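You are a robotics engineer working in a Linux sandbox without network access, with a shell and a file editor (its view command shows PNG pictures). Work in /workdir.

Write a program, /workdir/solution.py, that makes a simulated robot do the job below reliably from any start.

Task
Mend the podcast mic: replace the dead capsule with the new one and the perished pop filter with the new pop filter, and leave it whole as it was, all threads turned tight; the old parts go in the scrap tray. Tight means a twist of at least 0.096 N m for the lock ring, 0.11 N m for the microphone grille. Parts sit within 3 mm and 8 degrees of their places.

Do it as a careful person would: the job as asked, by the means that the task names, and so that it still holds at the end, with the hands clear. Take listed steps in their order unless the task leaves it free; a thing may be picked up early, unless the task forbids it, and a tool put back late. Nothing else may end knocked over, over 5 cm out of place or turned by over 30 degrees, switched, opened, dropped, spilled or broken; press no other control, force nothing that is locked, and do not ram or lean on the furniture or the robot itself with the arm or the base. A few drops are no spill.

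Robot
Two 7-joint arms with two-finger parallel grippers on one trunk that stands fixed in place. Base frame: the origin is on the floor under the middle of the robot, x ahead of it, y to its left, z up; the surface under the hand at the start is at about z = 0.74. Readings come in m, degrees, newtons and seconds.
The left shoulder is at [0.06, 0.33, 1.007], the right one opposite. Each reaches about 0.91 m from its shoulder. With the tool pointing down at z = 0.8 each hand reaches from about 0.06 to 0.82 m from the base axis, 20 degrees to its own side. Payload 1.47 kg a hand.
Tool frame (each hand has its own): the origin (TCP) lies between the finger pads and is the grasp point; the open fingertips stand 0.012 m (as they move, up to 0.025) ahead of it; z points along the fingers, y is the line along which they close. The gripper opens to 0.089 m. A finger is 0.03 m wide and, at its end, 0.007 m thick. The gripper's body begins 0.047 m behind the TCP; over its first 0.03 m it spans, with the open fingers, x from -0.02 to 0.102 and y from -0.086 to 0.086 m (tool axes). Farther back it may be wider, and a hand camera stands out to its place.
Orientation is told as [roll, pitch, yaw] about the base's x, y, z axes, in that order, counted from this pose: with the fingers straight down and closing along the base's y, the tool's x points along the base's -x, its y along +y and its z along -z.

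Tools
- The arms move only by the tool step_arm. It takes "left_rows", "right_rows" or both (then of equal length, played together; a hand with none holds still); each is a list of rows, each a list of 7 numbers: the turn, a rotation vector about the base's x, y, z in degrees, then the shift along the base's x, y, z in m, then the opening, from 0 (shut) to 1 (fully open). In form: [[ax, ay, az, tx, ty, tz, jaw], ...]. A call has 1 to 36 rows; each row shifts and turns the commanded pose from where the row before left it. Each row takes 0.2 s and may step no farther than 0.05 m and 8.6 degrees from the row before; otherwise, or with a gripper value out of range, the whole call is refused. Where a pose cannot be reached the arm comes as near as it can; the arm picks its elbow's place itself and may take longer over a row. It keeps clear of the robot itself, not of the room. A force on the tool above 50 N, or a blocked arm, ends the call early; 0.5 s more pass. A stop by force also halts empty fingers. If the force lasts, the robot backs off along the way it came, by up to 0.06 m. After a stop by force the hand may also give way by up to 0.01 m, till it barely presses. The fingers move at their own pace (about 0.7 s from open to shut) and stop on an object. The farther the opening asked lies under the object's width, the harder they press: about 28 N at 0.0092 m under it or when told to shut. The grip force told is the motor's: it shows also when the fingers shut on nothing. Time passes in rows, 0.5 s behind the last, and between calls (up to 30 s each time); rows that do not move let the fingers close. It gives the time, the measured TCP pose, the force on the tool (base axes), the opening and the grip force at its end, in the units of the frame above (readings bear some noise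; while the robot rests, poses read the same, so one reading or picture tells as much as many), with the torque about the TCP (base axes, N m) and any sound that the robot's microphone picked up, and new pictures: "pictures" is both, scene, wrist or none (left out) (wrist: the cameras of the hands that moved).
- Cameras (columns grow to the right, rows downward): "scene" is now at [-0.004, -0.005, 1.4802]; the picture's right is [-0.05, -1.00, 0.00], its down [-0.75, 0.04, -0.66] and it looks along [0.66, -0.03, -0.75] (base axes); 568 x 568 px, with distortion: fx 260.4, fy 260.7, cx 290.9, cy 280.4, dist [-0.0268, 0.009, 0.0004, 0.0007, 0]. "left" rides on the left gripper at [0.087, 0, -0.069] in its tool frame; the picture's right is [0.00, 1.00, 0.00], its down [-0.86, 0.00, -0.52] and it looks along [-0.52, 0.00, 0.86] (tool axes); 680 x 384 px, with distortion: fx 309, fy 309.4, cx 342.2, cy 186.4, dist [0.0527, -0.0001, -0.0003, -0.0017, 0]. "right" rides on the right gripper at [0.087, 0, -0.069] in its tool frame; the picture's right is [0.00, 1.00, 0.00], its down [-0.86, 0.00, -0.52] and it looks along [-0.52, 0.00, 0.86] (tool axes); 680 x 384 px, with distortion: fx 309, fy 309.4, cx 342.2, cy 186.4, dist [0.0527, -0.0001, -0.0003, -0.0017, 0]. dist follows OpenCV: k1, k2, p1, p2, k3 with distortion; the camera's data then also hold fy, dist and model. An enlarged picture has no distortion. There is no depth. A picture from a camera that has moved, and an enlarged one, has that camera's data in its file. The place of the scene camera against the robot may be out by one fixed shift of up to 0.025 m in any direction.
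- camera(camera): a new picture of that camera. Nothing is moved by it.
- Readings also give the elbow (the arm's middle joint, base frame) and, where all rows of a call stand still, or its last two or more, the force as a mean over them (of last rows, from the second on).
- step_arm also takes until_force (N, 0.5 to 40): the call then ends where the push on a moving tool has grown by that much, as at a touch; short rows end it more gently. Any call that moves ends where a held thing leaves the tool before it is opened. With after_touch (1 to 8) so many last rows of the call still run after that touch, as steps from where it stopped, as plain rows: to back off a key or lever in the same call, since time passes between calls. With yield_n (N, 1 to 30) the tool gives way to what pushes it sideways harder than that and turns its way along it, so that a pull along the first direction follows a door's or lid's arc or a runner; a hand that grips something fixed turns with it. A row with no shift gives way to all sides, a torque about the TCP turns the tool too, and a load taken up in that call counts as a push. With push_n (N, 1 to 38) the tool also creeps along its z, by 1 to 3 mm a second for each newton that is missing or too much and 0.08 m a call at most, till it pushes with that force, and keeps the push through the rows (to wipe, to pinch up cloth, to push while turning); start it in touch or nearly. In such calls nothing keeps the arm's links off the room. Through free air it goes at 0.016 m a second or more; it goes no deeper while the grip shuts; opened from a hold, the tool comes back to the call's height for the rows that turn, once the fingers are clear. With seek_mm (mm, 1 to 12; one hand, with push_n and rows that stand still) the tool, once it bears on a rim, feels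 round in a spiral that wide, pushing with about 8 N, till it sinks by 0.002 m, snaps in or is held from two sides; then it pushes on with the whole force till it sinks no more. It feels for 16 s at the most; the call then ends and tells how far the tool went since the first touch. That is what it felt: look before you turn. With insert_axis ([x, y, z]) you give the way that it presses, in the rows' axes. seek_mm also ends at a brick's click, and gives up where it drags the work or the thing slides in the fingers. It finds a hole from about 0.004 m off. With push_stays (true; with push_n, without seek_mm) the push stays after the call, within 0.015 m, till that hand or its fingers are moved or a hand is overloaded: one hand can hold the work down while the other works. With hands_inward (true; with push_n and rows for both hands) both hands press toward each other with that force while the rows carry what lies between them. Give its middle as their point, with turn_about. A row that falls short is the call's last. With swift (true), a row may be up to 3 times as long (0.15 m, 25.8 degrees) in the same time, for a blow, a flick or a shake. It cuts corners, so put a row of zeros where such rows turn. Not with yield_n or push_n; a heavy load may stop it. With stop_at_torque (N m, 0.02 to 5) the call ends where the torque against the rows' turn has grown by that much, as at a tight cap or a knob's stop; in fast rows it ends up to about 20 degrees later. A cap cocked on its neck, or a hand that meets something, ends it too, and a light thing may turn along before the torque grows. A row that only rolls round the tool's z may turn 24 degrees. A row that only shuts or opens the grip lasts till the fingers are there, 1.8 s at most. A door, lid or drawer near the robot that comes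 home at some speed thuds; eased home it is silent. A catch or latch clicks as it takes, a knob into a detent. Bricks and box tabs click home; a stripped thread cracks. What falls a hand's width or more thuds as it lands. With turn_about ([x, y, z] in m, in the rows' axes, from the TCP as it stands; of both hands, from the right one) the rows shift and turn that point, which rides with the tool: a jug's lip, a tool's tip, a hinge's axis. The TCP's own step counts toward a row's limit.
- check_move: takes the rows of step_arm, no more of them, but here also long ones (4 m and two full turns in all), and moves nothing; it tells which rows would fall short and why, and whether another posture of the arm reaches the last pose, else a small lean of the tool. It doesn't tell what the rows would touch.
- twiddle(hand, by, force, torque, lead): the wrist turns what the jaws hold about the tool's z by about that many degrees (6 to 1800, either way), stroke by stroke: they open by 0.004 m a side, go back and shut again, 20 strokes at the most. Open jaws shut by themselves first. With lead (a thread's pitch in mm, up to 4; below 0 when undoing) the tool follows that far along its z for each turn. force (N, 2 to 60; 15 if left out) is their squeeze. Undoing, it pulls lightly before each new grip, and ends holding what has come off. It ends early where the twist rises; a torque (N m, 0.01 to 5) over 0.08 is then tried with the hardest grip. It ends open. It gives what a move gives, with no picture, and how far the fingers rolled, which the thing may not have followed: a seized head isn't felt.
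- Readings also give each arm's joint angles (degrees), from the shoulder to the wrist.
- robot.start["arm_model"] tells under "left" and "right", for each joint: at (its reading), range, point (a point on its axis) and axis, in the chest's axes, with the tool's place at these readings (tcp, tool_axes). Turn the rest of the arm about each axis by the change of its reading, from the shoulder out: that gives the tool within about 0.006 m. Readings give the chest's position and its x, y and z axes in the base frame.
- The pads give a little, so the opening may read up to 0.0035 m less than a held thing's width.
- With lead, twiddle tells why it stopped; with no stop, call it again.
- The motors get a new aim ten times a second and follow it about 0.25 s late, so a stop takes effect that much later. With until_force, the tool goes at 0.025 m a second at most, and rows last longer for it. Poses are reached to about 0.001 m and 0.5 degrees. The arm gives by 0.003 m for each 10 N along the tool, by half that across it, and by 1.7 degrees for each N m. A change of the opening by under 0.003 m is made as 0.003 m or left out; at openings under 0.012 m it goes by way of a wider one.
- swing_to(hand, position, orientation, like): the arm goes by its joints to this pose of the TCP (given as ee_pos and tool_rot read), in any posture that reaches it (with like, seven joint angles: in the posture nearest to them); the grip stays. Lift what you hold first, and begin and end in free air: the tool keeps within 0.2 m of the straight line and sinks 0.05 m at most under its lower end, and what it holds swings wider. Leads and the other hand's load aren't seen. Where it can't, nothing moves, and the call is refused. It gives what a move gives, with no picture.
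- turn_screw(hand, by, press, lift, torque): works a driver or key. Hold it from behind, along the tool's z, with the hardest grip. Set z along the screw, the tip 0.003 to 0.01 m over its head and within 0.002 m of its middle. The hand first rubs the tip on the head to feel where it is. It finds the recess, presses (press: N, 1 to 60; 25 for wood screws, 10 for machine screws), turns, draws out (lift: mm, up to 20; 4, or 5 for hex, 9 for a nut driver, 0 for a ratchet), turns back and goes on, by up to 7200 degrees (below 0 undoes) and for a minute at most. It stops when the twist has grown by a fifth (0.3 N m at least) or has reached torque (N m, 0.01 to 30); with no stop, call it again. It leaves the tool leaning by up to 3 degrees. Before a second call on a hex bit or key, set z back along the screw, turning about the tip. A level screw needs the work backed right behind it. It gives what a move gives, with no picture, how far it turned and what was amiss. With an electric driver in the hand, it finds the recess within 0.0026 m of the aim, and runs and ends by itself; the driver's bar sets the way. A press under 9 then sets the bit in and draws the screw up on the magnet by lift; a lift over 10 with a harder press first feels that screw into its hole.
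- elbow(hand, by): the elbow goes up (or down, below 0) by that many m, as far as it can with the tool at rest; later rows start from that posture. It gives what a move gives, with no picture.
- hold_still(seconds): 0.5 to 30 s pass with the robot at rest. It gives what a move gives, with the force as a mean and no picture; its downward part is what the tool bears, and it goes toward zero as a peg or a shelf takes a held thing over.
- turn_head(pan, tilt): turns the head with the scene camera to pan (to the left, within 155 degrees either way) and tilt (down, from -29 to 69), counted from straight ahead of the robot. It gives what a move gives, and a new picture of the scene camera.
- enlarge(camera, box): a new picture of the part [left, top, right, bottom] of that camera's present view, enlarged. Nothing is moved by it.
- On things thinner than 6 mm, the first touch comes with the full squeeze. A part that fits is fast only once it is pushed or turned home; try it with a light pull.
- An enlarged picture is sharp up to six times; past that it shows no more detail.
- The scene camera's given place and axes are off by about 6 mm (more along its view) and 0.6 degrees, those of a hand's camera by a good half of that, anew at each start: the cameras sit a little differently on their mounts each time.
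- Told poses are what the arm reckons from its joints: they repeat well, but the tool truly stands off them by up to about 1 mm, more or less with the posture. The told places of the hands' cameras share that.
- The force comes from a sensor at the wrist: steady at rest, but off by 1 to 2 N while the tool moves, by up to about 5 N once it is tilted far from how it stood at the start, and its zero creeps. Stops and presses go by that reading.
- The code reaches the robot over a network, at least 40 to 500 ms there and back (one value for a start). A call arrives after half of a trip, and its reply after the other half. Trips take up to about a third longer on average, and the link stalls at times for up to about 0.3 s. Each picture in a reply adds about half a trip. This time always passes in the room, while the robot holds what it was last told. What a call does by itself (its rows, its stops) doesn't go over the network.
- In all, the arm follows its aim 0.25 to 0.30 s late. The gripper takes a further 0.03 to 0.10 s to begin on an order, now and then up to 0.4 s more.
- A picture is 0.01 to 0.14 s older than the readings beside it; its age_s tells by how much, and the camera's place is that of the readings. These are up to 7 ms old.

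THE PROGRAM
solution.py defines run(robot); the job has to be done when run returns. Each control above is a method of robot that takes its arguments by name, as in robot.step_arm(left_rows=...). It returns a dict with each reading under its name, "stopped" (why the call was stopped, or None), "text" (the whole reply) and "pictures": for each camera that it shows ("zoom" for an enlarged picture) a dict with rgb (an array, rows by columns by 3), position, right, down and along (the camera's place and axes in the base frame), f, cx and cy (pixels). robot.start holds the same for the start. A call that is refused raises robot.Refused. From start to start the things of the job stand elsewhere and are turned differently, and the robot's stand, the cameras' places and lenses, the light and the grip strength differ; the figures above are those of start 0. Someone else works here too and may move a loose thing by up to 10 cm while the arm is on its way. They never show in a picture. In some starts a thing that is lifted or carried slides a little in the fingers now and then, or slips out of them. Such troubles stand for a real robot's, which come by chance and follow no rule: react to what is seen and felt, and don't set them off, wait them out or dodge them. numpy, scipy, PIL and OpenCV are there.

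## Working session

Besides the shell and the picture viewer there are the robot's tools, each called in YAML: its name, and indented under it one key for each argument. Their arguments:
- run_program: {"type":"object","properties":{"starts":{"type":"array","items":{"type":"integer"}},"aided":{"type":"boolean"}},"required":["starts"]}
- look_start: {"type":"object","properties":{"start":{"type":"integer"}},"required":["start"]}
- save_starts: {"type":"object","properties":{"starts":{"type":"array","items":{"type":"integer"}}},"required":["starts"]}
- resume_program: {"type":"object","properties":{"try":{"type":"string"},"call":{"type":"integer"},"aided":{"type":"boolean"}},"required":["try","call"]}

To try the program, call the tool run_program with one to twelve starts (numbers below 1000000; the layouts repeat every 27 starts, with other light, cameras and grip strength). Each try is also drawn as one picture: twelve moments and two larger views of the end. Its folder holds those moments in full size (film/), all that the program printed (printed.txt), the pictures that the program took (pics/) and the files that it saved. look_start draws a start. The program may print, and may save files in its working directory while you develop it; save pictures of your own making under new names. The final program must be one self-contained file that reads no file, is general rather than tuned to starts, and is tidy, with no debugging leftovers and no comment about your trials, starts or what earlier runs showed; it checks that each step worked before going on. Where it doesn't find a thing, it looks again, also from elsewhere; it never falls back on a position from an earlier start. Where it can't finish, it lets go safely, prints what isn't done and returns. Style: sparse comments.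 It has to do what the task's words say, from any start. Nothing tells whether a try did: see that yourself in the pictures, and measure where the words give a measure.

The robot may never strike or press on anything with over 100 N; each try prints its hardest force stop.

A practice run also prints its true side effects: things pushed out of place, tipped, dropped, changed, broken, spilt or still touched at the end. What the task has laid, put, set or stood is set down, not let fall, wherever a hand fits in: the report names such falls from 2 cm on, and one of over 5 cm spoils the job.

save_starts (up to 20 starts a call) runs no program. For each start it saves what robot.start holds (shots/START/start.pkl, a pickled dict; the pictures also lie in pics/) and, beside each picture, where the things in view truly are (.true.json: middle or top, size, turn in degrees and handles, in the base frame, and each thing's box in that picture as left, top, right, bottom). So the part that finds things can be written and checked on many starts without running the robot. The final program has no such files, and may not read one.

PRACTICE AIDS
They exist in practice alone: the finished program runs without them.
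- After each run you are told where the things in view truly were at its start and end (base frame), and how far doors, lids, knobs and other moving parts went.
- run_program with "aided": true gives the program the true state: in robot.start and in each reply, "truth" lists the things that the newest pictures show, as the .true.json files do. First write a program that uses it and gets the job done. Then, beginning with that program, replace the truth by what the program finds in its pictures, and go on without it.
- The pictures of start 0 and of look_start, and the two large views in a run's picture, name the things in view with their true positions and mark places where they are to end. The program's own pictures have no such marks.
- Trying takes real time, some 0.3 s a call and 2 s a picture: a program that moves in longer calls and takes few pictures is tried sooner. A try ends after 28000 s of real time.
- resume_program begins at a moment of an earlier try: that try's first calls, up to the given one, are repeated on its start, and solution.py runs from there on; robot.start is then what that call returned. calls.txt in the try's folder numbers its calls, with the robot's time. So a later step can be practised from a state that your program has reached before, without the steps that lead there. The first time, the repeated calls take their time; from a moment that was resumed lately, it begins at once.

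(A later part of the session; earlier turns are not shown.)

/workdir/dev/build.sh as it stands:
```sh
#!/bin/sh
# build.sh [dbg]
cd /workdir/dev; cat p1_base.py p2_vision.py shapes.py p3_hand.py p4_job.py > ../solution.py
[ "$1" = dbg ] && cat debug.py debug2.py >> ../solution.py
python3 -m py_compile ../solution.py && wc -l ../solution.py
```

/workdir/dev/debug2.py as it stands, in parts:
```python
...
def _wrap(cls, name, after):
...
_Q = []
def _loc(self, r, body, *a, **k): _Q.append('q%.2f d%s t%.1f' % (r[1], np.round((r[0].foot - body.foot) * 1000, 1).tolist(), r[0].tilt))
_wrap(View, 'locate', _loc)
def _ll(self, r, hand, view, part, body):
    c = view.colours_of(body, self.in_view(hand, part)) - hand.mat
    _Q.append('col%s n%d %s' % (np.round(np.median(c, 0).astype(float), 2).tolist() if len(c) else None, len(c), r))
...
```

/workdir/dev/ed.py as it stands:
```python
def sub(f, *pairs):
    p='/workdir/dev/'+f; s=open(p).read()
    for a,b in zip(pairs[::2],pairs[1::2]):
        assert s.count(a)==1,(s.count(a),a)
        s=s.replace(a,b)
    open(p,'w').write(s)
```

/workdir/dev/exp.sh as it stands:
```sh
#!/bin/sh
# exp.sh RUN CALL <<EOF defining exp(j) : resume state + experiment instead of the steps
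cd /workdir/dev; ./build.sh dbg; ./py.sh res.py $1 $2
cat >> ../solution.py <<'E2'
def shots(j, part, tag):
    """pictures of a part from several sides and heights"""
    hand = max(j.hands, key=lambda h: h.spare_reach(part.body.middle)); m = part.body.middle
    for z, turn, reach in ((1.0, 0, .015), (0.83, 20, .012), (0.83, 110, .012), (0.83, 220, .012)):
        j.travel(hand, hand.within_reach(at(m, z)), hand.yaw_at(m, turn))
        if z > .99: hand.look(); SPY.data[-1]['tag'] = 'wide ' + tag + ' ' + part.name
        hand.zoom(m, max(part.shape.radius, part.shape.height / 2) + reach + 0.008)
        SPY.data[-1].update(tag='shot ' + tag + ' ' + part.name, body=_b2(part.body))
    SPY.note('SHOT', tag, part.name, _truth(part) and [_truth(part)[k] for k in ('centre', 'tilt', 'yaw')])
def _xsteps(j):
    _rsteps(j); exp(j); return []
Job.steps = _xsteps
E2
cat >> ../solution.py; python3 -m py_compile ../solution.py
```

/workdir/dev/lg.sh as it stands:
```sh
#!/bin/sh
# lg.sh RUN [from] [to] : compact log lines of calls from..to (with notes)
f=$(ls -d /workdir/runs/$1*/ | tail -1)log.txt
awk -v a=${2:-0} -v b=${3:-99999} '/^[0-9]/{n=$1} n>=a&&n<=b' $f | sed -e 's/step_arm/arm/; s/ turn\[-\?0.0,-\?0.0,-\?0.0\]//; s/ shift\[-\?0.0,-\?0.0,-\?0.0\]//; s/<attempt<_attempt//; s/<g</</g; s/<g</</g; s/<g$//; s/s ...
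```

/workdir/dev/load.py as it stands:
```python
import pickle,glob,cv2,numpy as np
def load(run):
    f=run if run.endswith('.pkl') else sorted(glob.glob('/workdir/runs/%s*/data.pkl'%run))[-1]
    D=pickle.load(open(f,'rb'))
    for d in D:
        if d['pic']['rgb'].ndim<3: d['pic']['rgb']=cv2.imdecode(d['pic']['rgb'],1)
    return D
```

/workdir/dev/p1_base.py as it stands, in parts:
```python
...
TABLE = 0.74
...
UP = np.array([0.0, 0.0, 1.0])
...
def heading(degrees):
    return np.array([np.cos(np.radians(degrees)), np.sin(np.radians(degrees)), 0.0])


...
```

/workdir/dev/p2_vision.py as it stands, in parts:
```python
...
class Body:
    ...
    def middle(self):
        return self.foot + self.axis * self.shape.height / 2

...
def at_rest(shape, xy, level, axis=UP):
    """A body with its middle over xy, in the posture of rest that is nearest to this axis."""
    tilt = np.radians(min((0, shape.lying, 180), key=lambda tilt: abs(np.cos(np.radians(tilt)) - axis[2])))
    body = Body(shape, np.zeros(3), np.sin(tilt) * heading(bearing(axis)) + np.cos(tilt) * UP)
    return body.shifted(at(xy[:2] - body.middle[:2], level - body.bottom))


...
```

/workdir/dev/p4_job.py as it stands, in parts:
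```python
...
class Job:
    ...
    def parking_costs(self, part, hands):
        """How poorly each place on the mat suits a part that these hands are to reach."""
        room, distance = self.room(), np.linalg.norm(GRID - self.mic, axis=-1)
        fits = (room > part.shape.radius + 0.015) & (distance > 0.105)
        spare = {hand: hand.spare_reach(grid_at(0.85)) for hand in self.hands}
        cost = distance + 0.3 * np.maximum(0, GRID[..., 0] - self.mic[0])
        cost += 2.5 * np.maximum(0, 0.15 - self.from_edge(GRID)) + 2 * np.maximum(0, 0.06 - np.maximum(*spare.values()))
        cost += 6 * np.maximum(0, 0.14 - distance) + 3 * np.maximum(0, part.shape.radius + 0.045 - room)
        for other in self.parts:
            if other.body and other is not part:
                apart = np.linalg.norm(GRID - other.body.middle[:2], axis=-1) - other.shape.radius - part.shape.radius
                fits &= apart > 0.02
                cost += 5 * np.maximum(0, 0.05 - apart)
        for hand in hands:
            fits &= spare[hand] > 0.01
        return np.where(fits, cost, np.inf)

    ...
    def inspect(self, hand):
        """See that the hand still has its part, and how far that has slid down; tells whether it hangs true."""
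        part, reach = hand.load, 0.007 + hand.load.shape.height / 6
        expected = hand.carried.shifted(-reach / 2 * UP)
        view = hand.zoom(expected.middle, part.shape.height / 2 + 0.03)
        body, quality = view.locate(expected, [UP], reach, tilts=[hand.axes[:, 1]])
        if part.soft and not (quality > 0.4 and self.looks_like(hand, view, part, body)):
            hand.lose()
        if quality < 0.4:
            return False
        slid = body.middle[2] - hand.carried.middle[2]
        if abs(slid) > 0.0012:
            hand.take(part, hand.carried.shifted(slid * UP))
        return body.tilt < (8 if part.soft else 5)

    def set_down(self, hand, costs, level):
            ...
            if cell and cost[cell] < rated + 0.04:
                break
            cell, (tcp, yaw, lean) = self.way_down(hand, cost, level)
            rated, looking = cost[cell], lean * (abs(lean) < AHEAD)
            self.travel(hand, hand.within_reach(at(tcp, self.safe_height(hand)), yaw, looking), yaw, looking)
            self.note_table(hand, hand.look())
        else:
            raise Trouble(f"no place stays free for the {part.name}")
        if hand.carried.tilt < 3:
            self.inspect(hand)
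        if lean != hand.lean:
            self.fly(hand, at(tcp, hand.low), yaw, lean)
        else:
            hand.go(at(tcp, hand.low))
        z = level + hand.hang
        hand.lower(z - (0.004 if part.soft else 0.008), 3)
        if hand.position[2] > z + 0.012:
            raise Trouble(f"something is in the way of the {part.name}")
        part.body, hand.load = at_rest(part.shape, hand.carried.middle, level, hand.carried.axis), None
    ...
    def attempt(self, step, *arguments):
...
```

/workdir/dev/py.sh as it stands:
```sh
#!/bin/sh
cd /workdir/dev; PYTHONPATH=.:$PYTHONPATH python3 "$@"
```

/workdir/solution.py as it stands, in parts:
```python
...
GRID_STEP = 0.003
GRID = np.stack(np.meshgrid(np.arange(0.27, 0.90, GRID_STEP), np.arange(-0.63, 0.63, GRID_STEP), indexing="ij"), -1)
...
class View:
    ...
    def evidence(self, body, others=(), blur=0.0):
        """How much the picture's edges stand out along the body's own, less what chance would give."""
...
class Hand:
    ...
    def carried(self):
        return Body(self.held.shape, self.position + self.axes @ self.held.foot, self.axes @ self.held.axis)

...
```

View /workdir/pics/a.png

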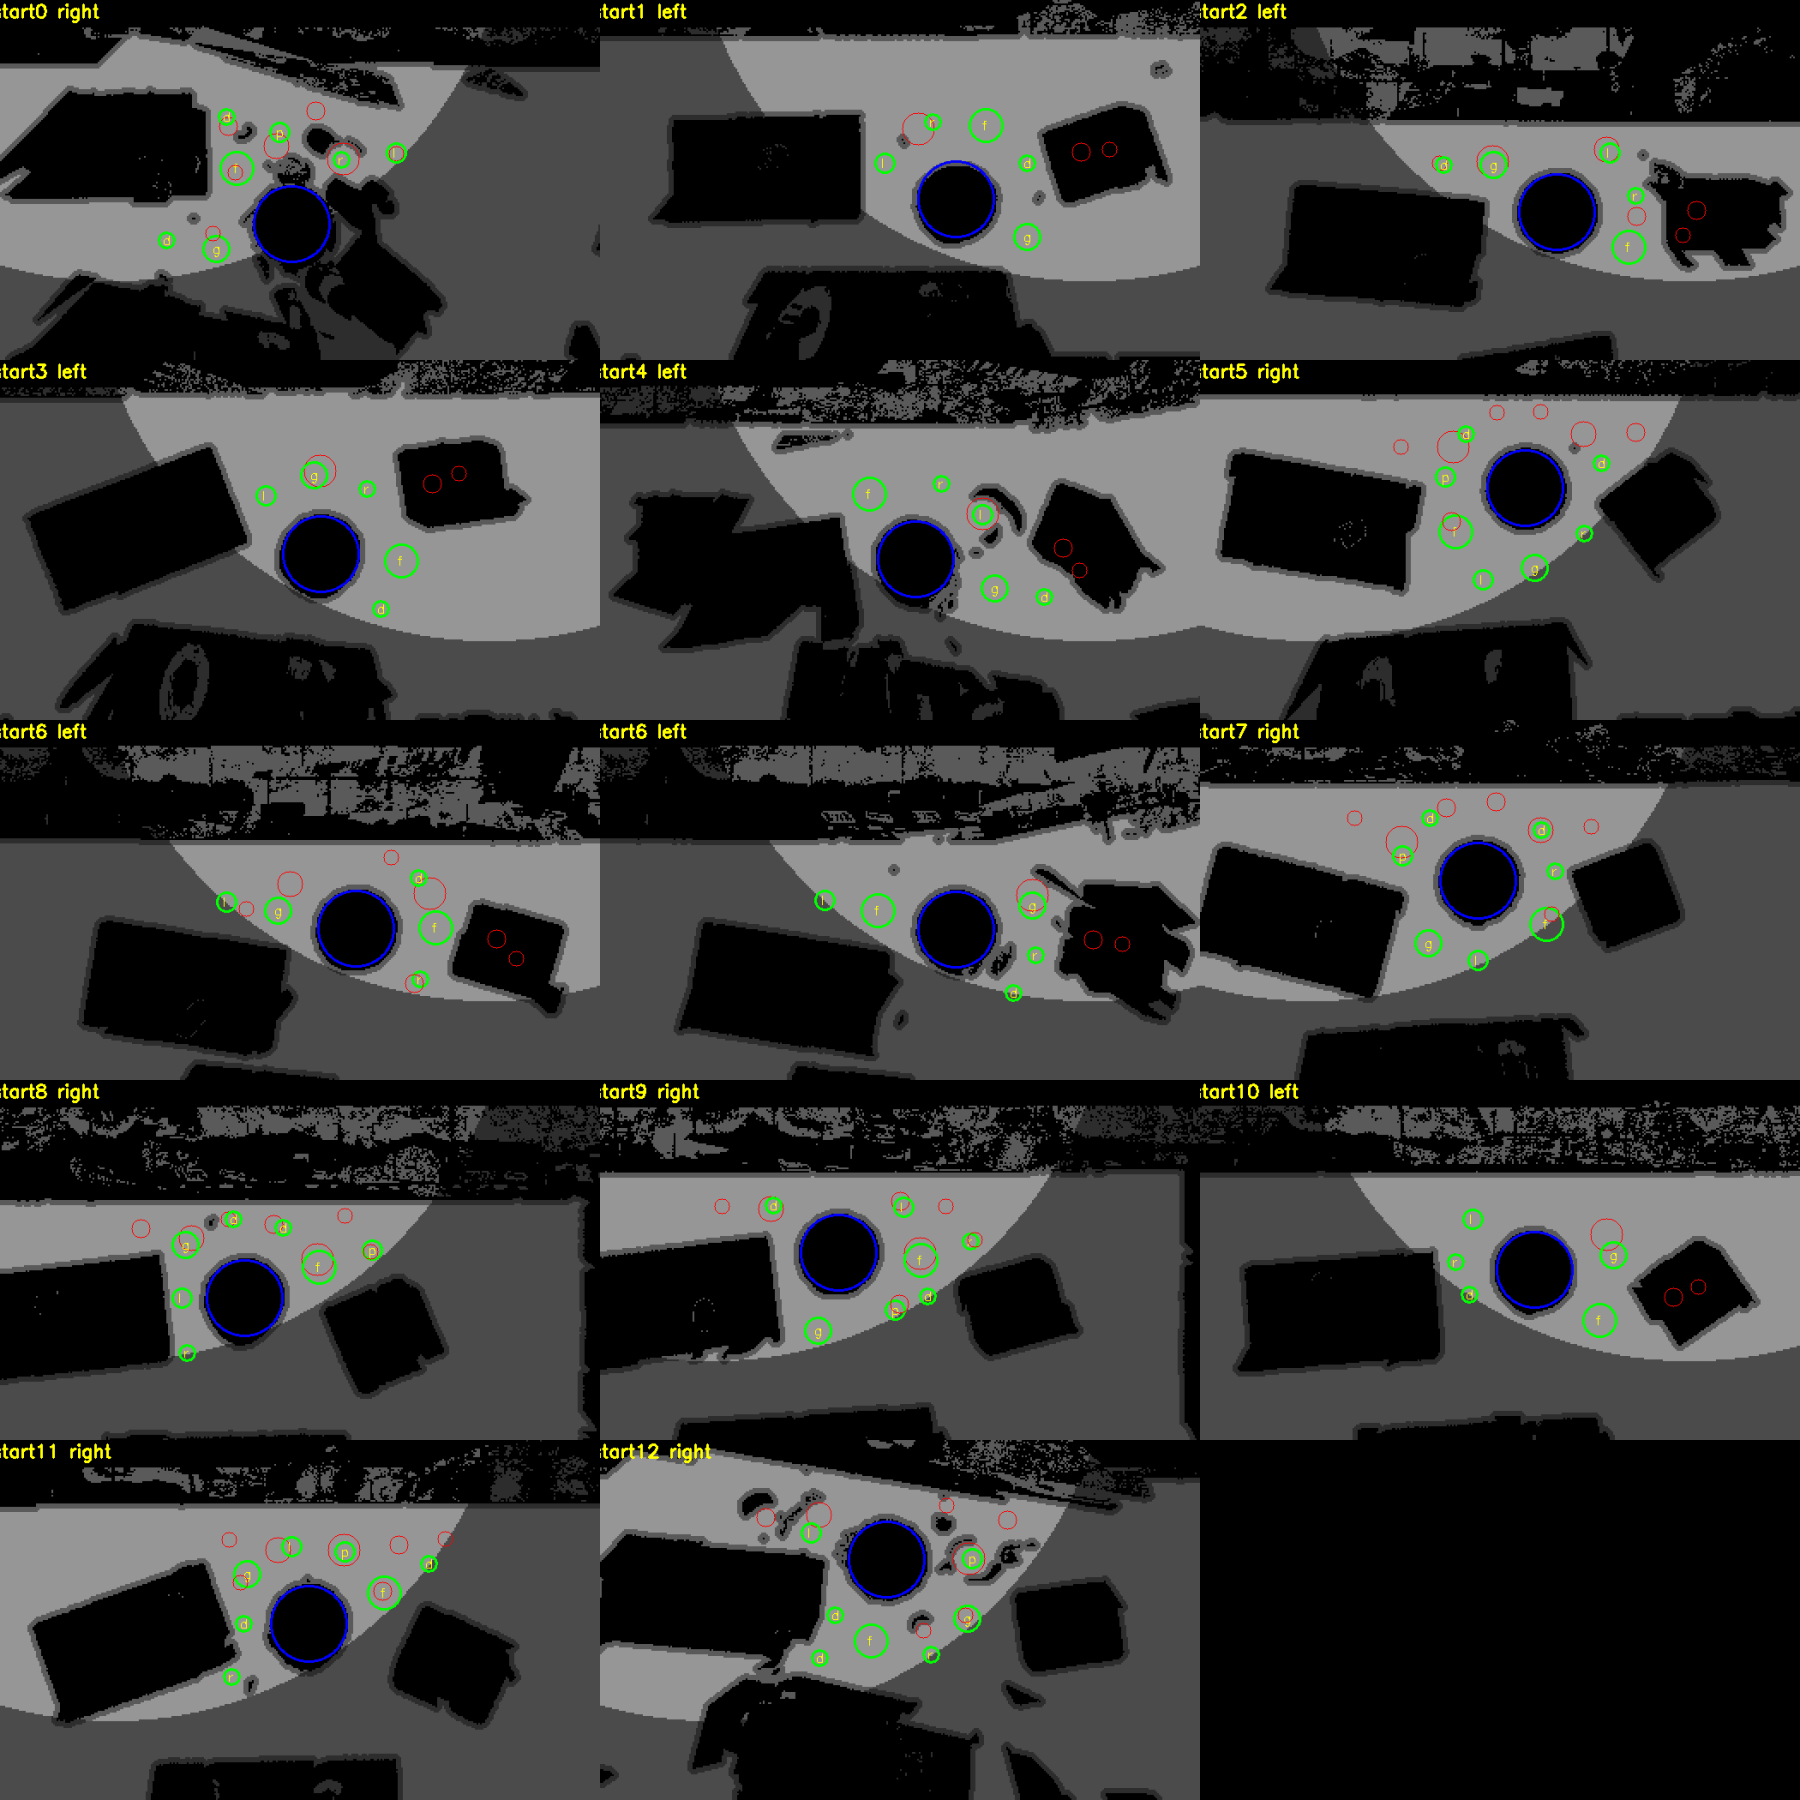

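```bash
cd /workdir/dev; python3 - <<'EOF'
import json,glob,numpy as np
for s in range(20):
    T={}
    for f in glob.glob('/workdir/shots/%d/pics/*.true.json'%s):
        t=json.load(open(f)); t=t['things'] if isinstance(t,dict) else t
        T.update({x['name']:x for x in t})
    L=T.get('microphone leaflet')
    if not L: print(s,'no leaflet',list(T)[7:]); continue
    c=np.array(L['centre'][:2]); a=np.radians(L['yaw']); u=np.array([np.cos(a),np.sin(a)]); v=np.array([-u[1],u[0]])
    def d(n):
        p=np.array(T[n]['centre'][:2])-c
        return round(float(np.hypot(max(0,abs(p@u)-.21),max(0,abs(p@v)-L['size'][1]/2))),3)
    print(s,L['centre'],L['size'],L['yaw'],'mic',T['podcast mic']['centre'][:2],d('podcast mic'),'caps',d('new capsule'),'filt',d('new pop filter'),'tray',d('scrap tray'))
EOF
ls ../runs/049_start7/ ../runs/049_start7/film | head -40
```

```text
0 no leaflet []
1 no leaflet ['scrap tray']
2 no leaflet []
3 [0.844, -0.093, 0.873] [0.42, 0.193, 0.265] -96.0 mic [0.612, 0.037] 0.148 caps 0.234 filt 0.172 tray 0.317
4 no leaflet ['spares board']
5 [0.836, -0.091, 0.873] [0.42, 0.193, 0.265] -86.0 mic [0.494, 0.044] 0.235 caps 0.258 filt 0.188 tray 0.262
6 no leaflet ['scrap tray']
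7 no leaflet ['spares board']
8 no leaflet []
9 no leaflet ['scrap tray']
10 no leaflet ['spares board']
11 no leaflet []
12 no leaflet ['scrap tray']
13 no leaflet []
14 no leaflet ['spares board']
15 no leaflet []
16 no leaflet ['spares board']
17 no leaflet ['scrap tray']
18 no leaflet ['spares board']
19 no leaflet []
../runs/049_start7/:
calls.txt
data.pkl
film
film.png
log.txt
pics
printed.txt
solution.py
states.pkl

../runs/049_start7/film:
00_0s.png
01_32s.png
02_56s.png
03_91s.png
04_133s.png
05_166s.png
06_232s.png
07_290s.png
08_406s.png
09_558s.png
10_627s.png
11_704s.png
```

```bash
cd /workdir/dev; cat > /tmp/t3.py <<'EOF'
from load import load
import glob,numpy as np
for d in sorted(glob.glob('/workdir/runs/04[789]_*/data.pkl')):
    import pickle
    D=pickle.load(open(d,'rb')); T={}
    for x in D[:30][::-1]: T.update(x.get('truth',{}))
    L=T.get('microphone leaflet')
    if not L: print(d,'none'); continue
    c=np.array(L['centre'][:2]); a=np.radians(L['yaw']); u=np.array([np.cos(a),np.sin(a)]); v=np.array([-u[1],u[0]])
    def f(n):
        p=np.array(T[n]['centre'][:2])-c
        return round(float(np.hypot(max(0,abs(p@u)-.21),max(0,abs(p@v)-L['size'][1]/2))),3)
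    print(d.split('/')[3],L['centre'],L['size'],L['yaw'],'mic',T['podcast mic']['centre'][:2],f('podcast mic'),'caps',f('new capsule'),'filt',f('new pop filter'),'tray',f('scrap tray'))
EOF
./py.sh /tmp/t3.py
```

```text
047_start0 [0.894, -0.106, 0.873] [0.42, 0.193, 0.265] -86.0 mic [0.661, -0.014] 0.13 caps 0.252 filt 0.211 tray 0.138
047_start1 [0.836, -0.025, 0.873] [0.42, 0.193, 0.265] -90.0 mic [0.619, 0.098] 0.12 caps 0.153 filt 0.204 tray 0.257
048_start0 [0.894, -0.106, 0.873] [0.42, 0.193, 0.265] -86.0 mic [0.661, -0.014] 0.13 caps 0.252 filt 0.211 tray 0.138
048_start2 [0.981, 0.002, 0.873] [0.42, 0.193, 0.265] -80.0 mic [0.642, 0.101] 0.22 caps 0.252 filt 0.178 tray 0.273
048_start3 [0.844, -0.093, 0.873] [0.42, 0.193, 0.265] -96.0 mic [0.612, 0.037] 0.148 caps 0.234 filt 0.172 tray 0.317
048_start4 [0.887, 0.017, 0.873] [0.42, 0.193, 0.265] -100.0 mic [0.617, 0.027] 0.171 caps 0.202 filt 0.098 tray 0.223
048_start5 [0.836, -0.091, 0.873] [0.42, 0.193, 0.265] -86.0 mic [0.494, 0.044] 0.235 caps 0.258 filt 0.188 tray 0.262
048_start6 [0.987, 0.018, 0.873] [0.42, 0.193, 0.265] -96.0 mic [0.637, 0.098] 0.26 caps 0.13 filt 0.1 tray 0.275
049_start10 [0.961, -0.036, 0.873] [0.42, 0.193, 0.265] -87.0 mic [0.602, 0.061] 0.257 caps 0.147 filt 0.264 tray 0.264
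049_start11 [0.923, -0.04, 0.873] [0.42, 0.193, 0.265] -89.0 mic [0.591, 0.016] 0.234 caps 0.222 filt 0.281 tray 0.202
049_start12 [0.83, -0.058, 0.873] [0.42, 0.193, 0.265] -93.0 mic [0.48, -0.022] 0.255 caps 0.141 filt 0.113 tray 0.226
049_start6 [0.987, 0.018, 0.873] [0.42, 0.193, 0.265] -96.0 mic [0.637, 0.098] 0.26 caps 0.13 filt 0.1 tray 0.275
049_start7 [0.893, -0.097, 0.873] [0.42, 0.193, 0.265] -86.0 mic [0.55, -0.037] 0.241 caps 0.279 filt 0.181 tray 0.244
049_start8 [0.986, -0.132, 0.873] [0.42, 0.193, 0.265] -89.0 mic [0.652, -0.097] 0.237 caps 0.185 filt 0.267 tray 0.196
049_start9 [0.95, -0.15, 0.873] [0.42, 0.193, 0.265] -86.0 mic [0.574, -0.108] 0.276 caps 0.162 filt 0.211 tray 0.229
```

View /workdir/runs/049_start7/film/04_133s.png

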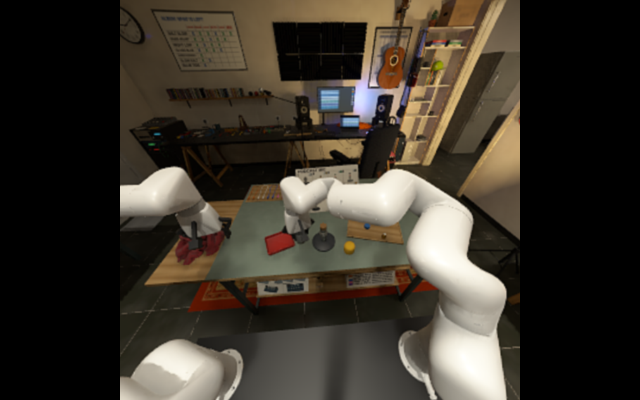

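```bash
cd /workdir/dev; cat > /tmp/e.py <<'EOF'
from ed import sub
sub('p4_job.py',
'''        cost = distance + 0.3 * np.maximum(0, GRID[..., 0] - self.mic[0])
''','''        may_be_tall = ~self.free & (GRID[..., 0] > self.mic[0] + 0.09)
        headroom = ndimage.distance_transform_edt(~may_be_tall, (GRID_STEP, 2 * GRID_STEP))
        cost = distance + 6 * np.maximum(0, 0.1 - headroom)
''',
'''        if hand.carried.tilt < 3:
            self.inspect(hand)
''','''        self.inspect(hand)
''',
'''        part, reach = hand.load, 0.007 + hand.load.shape.height / 6
''','''        if hand.carried.tilt > 3:
            return False
        part, reach = hand.load, 0.007 + hand.load.shape.height / 6
''')
sub('debug2.py',"_wrap(View, 'locate', _loc)\n","""_wrap(View, 'locate', _loc)
_wrap(View, 'recognise', lambda s, r, body, reach, others=(): _Q.append('REC %s e%.1f' % (r.posture, s.evidence(r, others))))
""")
EOF
./py.sh /tmp/e.py && ./build.sh dbg; ./py.sh /tmp/pk.py; tail -3 ../runs/057_start11/calls.txt | cut -c1-200; W=200 ./lg.sh 057 | tail -5; tail -40 ../runs/057_start11/solution.py | head -60
```

```text
1469 ../solution.py
048_start0 right ['19/14', '22/14', '15/16', '19/14', '17/22', '24/21', '13/22']
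047_start1 left ['16/14', '21/14', '15/14', '22/14', '22/14']
048_start2 left ['19/14', '7/14', '14/14', '7/14', '8/22']
048_start3 left ['21/14', '16/14', '18/14', '19/14', '28/14']
048_start4 left ['23/15', '15/14', '13/14', '19/14', '20/25']
048_start5 right ['25/14', '26/14', '15/14', '28/13', '12/14', '23/13', '8/14']
048_start6 left ['16/14', '15/14', '13/14', '11/22', '7/14']
049_start6 left ['14/14', '15/14', '22/15', '15/15', '12/23']
049_start7 right ['23/15', '24/14', '12/14', '21/14', '10/14', '11/22', '18/14']
049_start8 right ['11/14', '15/12', '8/24', '14/12', '6/15', '4/14', '3/14']
049_start9 right ['20/14', '19/14', '12/20', '20/14', '8/14', '5/14', '11/28']
049_start10 left ['21/14', '14/14', '15/14', '8/14', '21/12']
049_start11 right ['15/14', '12/14', '8/14', '18/20', '7/14', '20/11', '10/23']
049_start12 right ['29/14', '26/17', '16/15', '13/14', '27/15', '13/25', '9/21']
709 1224.2 s step_arm
710 1227.2 s step_arm
711 1230.5 s step_arm
395 1222.2 enlarge L box=[158,101,510,300] pic81 @zoom<shots<exp<_xsteps
# SHOT lying foam windshield [[0.461, 0.07, 0.769], 90, 102.0]
396 1224.2 arm L n3 shift[0.0,0.0,57.3] jaw0.0698 -> p[0.4613,0.0698,0.887] r[0.0,0.2,-158.0] F[-0.4,-0.3,-0.1] M[0.06,-0.07,-0.02] gap0.0697 g0.1 j[23,7,10,122,-2,50,56] @move<go<fly<rest
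397 1227.2 arm L n11 turn[-0.0,0.0,-228.4] jaw0.0698 -> p[0.4609,0.0695,0.8872] r[-0.1,0.0,-26.6] F[-0.5,-0.7,0.4] M[0.1,-0.09,-0.02] gap0.0697 g0.2 j[8,8,26,122,-4,51,-170] @move<go<fly<rest
398 1230.5 arm L n12 turn[0.0,-0.0,41.3] shift[-61.0,310.1,142.8] jaw0.0698 -> p[0.4003,0.3801,1.0301] r[-0.3,0.2,15.2] F[-0.3,-0.4,0.0] M[0.06,-0.07,-0.02] gap0.0697 g0.0 j[-10,-26,2,132,1,75,-174] @
    hand = max(j.hands, key=lambda h: h.spare_reach(part.body.middle)); m = part.body.middle
    for z, turn, reach in ((1.0, 0, .015), (0.83, 20, .012), (0.83, 110, .012), (0.83, 220, .012)):
        j.travel(hand, hand.within_reach(at(m, z)), hand.yaw_at(m, turn))
        if z > .99: hand.look(); SPY.data[-1]['tag'] = 'wide ' + tag + ' ' + part.name
        hand.zoom(m, max(part.shape.radius, part.shape.height / 2) + reach + 0.008)
        SPY.data[-1].update(tag='shot ' + tag + ' ' + part.name, body=_b2(part.body))
    SPY.note('SHOT', tag, part.name, _truth(part) and [_truth(part)[k] for k in ('centre', 'tilt', 'yaw')])
def _xsteps(j):
    _rsteps(j); exp(j); return []
Job.steps = _xsteps
def tsight(j, hand, part, reach=0.012, known=True):
    hand.zoom(part.body.middle, max(part.shape.radius, part.shape.height / 2) + reach + 0.008)
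    t = _truth(part)
    if t: part.body = at_rest(part.shape, np.array(t['centre']), part.body.bottom, part.body.axis)
    SPY.note('TSIGHT', part.name, part.body.posture, round(bearing(part.body.axis)), t and (t['centre'], t['tilt'], t['yaw']))
    return True
def tip(j, part, leans):
    for hand in sorted(j.hands, key=lambda h: -h.spare_reach(part.body.middle)):
        if j.pick(hand, part, leans):
            if not hand.load: j.pick(hand, part, leans)
            j.park(hand, []); return
    print('no way', part.name)
    if leans != (0.0,):
        tip(j, part, (0.0,)); tip(j, part, leans)
def exp(j):
    j.left.resting = False; j.right.resting = True
    j.cap.body = at_rest(CAP, np.array([0.543, 0.162]), TABLE, heading(66))
    Job.sight = tsight
    tip(j, j.cap, (AHEAD,))
    for part, n in ((j.lock, 2), (j.new_filter, 2), (j.new_capsule, 1), (j.grille, 1), (j.foam, 1)):
        SPY.note('====', part.name)
        try:
            part.body = at_rest(part.shape, part.body.middle, part.body.bottom, -UP)
            tip(j, part, (BACK,))
            shots(j, part, 'lying')
            if n > 1:
                tip(j, part, (AHEAD,))
                shots(j, part, 'flipped')
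        except Trouble as e:
            print(part.name, e); j.recover()
```

```bash
cd /workdir/dev; grep "TSIGHT" ../runs/057_start11/log.txt | tail -12; ./exp.sh 049_start11 217 <<'EOF'
def exp(j):
    for h in j.hands: h.resting = True
    for p, xy, ax in ((j.cap, (.518, -.104), UP), (j.lock, (.534, .143), -UP), (j.new_filter, (.453, .174), -UP), (j.new_capsule, (.431, -.207), heading(0)),
                      (j.grille, (.459, -.03), heading(0)), (j.foam, (.461, .07), heading(0)), (j.damper, (.444, -.123), UP)):
        p.body = at_rest(p.shape, np.array(xy), TABLE, ax)
    for k, p in enumerate((j.new_capsule, j.damper, j.lock, j.cap, j.new_filter, j.grille, j.foam)):
        p.near, p.body, p.upset = p.body.middle[:2] + 0.07 * heading(130 * k)[:2], None, True
        j.attempt(j.put_on, p)
EOF
```

```text
# TSIGHT new pop filter lying -13 ([0.452, 0.176, 0.758], 90, -103.0)
# TSIGHT new pop filter lying -13 ([0.452, 0.176, 0.758], 90, -103.0)
# TSIGHT new pop filter upright 0 ([0.453, 0.174, 0.749], 180, 55.0)
# TSIGHT new capsule flipped -180 ([0.608, -0.216, 0.765], 0, 121.0)
# TSIGHT new capsule flipped -180 ([0.608, -0.216, 0.765], 0, 121.0)
# TSIGHT new capsule lying -7 ([0.431, -0.207, 0.753], 99, 38.0)
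# TSIGHT grille flipped -180 ([0.462, -0.039, 0.773], 0, 11.0)
# TSIGHT grille flipped -180 ([0.462, -0.039, 0.773], 0, 11.0)
# TSIGHT grille lying -28 ([0.459, -0.03, 0.763], 90, 62.0)
# TSIGHT foam windshield flipped -180 ([0.463, 0.077, 0.768], 0, -118.0)
# TSIGHT foam windshield flipped -180 ([0.463, 0.077, 0.768], 0, -118.0)
# TSIGHT foam windshield lying 12 ([0.461, 0.07, 0.769], 90, 102.0)
1469 ../solution.py
('put_on', ['new capsule'])
```

resume_program:
  try: "057_start11"
  call: 711
  aided: true

```text
start 11: the program ran to its end; ended at 3204 s after 472 calls; force stops 0; side effects: none; picture: runs/058_start11/film.png
truly, at the start (base frame, m): podcast mic middle [0.591, 0.016, 0.795], turned -119.0 degrees; new capsule middle [0.608, -0.216, 0.765], turned 121.0 degrees; new pop filter middle [0.549, -0.224, 0.755], turned 132.0 degrees; foam windshield middle [0.591, 0.016, 0.875], turned -119.0 degrees; microphone grille middle [0.591, 0.016, 0.86], turned -119.0 degrees; scrap top [0.642, 0.258, 0.744], turned -115.0 degrees; scrap tray middle [0.642, 0.258, 0.752], turned -115.0 degrees
truly, at the end (base frame, m): podcast mic middle [0.591, 0.016, 0.795], turned -119.0 degrees; new pop filter middle [0.592, 0.015, 0.874], turned 114.0 degrees; foam windshield middle [0.461, 0.07, 0.769], turned 102.0 degrees; lock ring middle [0.591, 0.016, 0.855], turned 24.0 degrees; microphone grille middle [0.459, -0.03, 0.763], turned 62.0 degrees; dead capsule middle [0.628, 0.24, 0.763], turned -103.0 degrees; perished pop filter middle [0.661, 0.276, 0.753], turned -99.0 degrees; scrap top [0.643, 0.258, 0.744], turned -115.0 degrees; spares board middle [0.617, -0.292, 0.745], turned -71.0 degrees; microphone leaflet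 middle [0.923, -0.04, 0.873], turned -89.0 degrees; scrap tray middle [0.643, 0.258, 0.752], turned -115.0 degrees
Trouble: the grille is not in view
Trouble: the grille is not in view
Trouble: the grille is not in view
Trouble: the grille is not in view
Trouble: the grille is not in view
Trouble: the grille is not in view
Traceback (most recent call last):
  File "solution.py", line 1407, in run
    _run(SPY)
    ~~~~^^^^^
  File "solution.py", line 1342, in run
    steps = job.steps()
  File "solution.py", line 1496, in _xsteps
    _rsteps(j); exp(j); return []
                ~~~^^^
  File "solution.py", line 1505, in exp
    j.attempt(j.put_on, p)
    ~~~~~~~~~^^^^^^^^^^^^^
  File "solution.py", line 1468, in _attempt2
    return _att2(self, step, *a)
  File "solution.py", line 1457, in _attempt
    SPY.note('==== STEP', step.__name__, *[p.name for p in a], 't', SPY.t, 'call', SPY.n); return _att(self, step, *a)
                                                                                                  ~~~~^^^^^^^^^^^^^^^^
  File "solution.py", line 1324, in attempt
    return step(*arguments)
  File "solution.py", line 1284, in put_on
    self.fetch(hand, part)
    ~~~~~~~~~~^^^^^^^^^^^^
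  File "solution.py", line 1124, in fetch
    self.find(hand, part)
    ~~~~~~~~~^^^^^^^^^^^^
  File "solution.py", line 1029, in find
    raise Trouble(f"the {part.name} is not in view")
<run_path>.Trouble: the grille is not in view

t 3204 calls 473 cpu 1299
```

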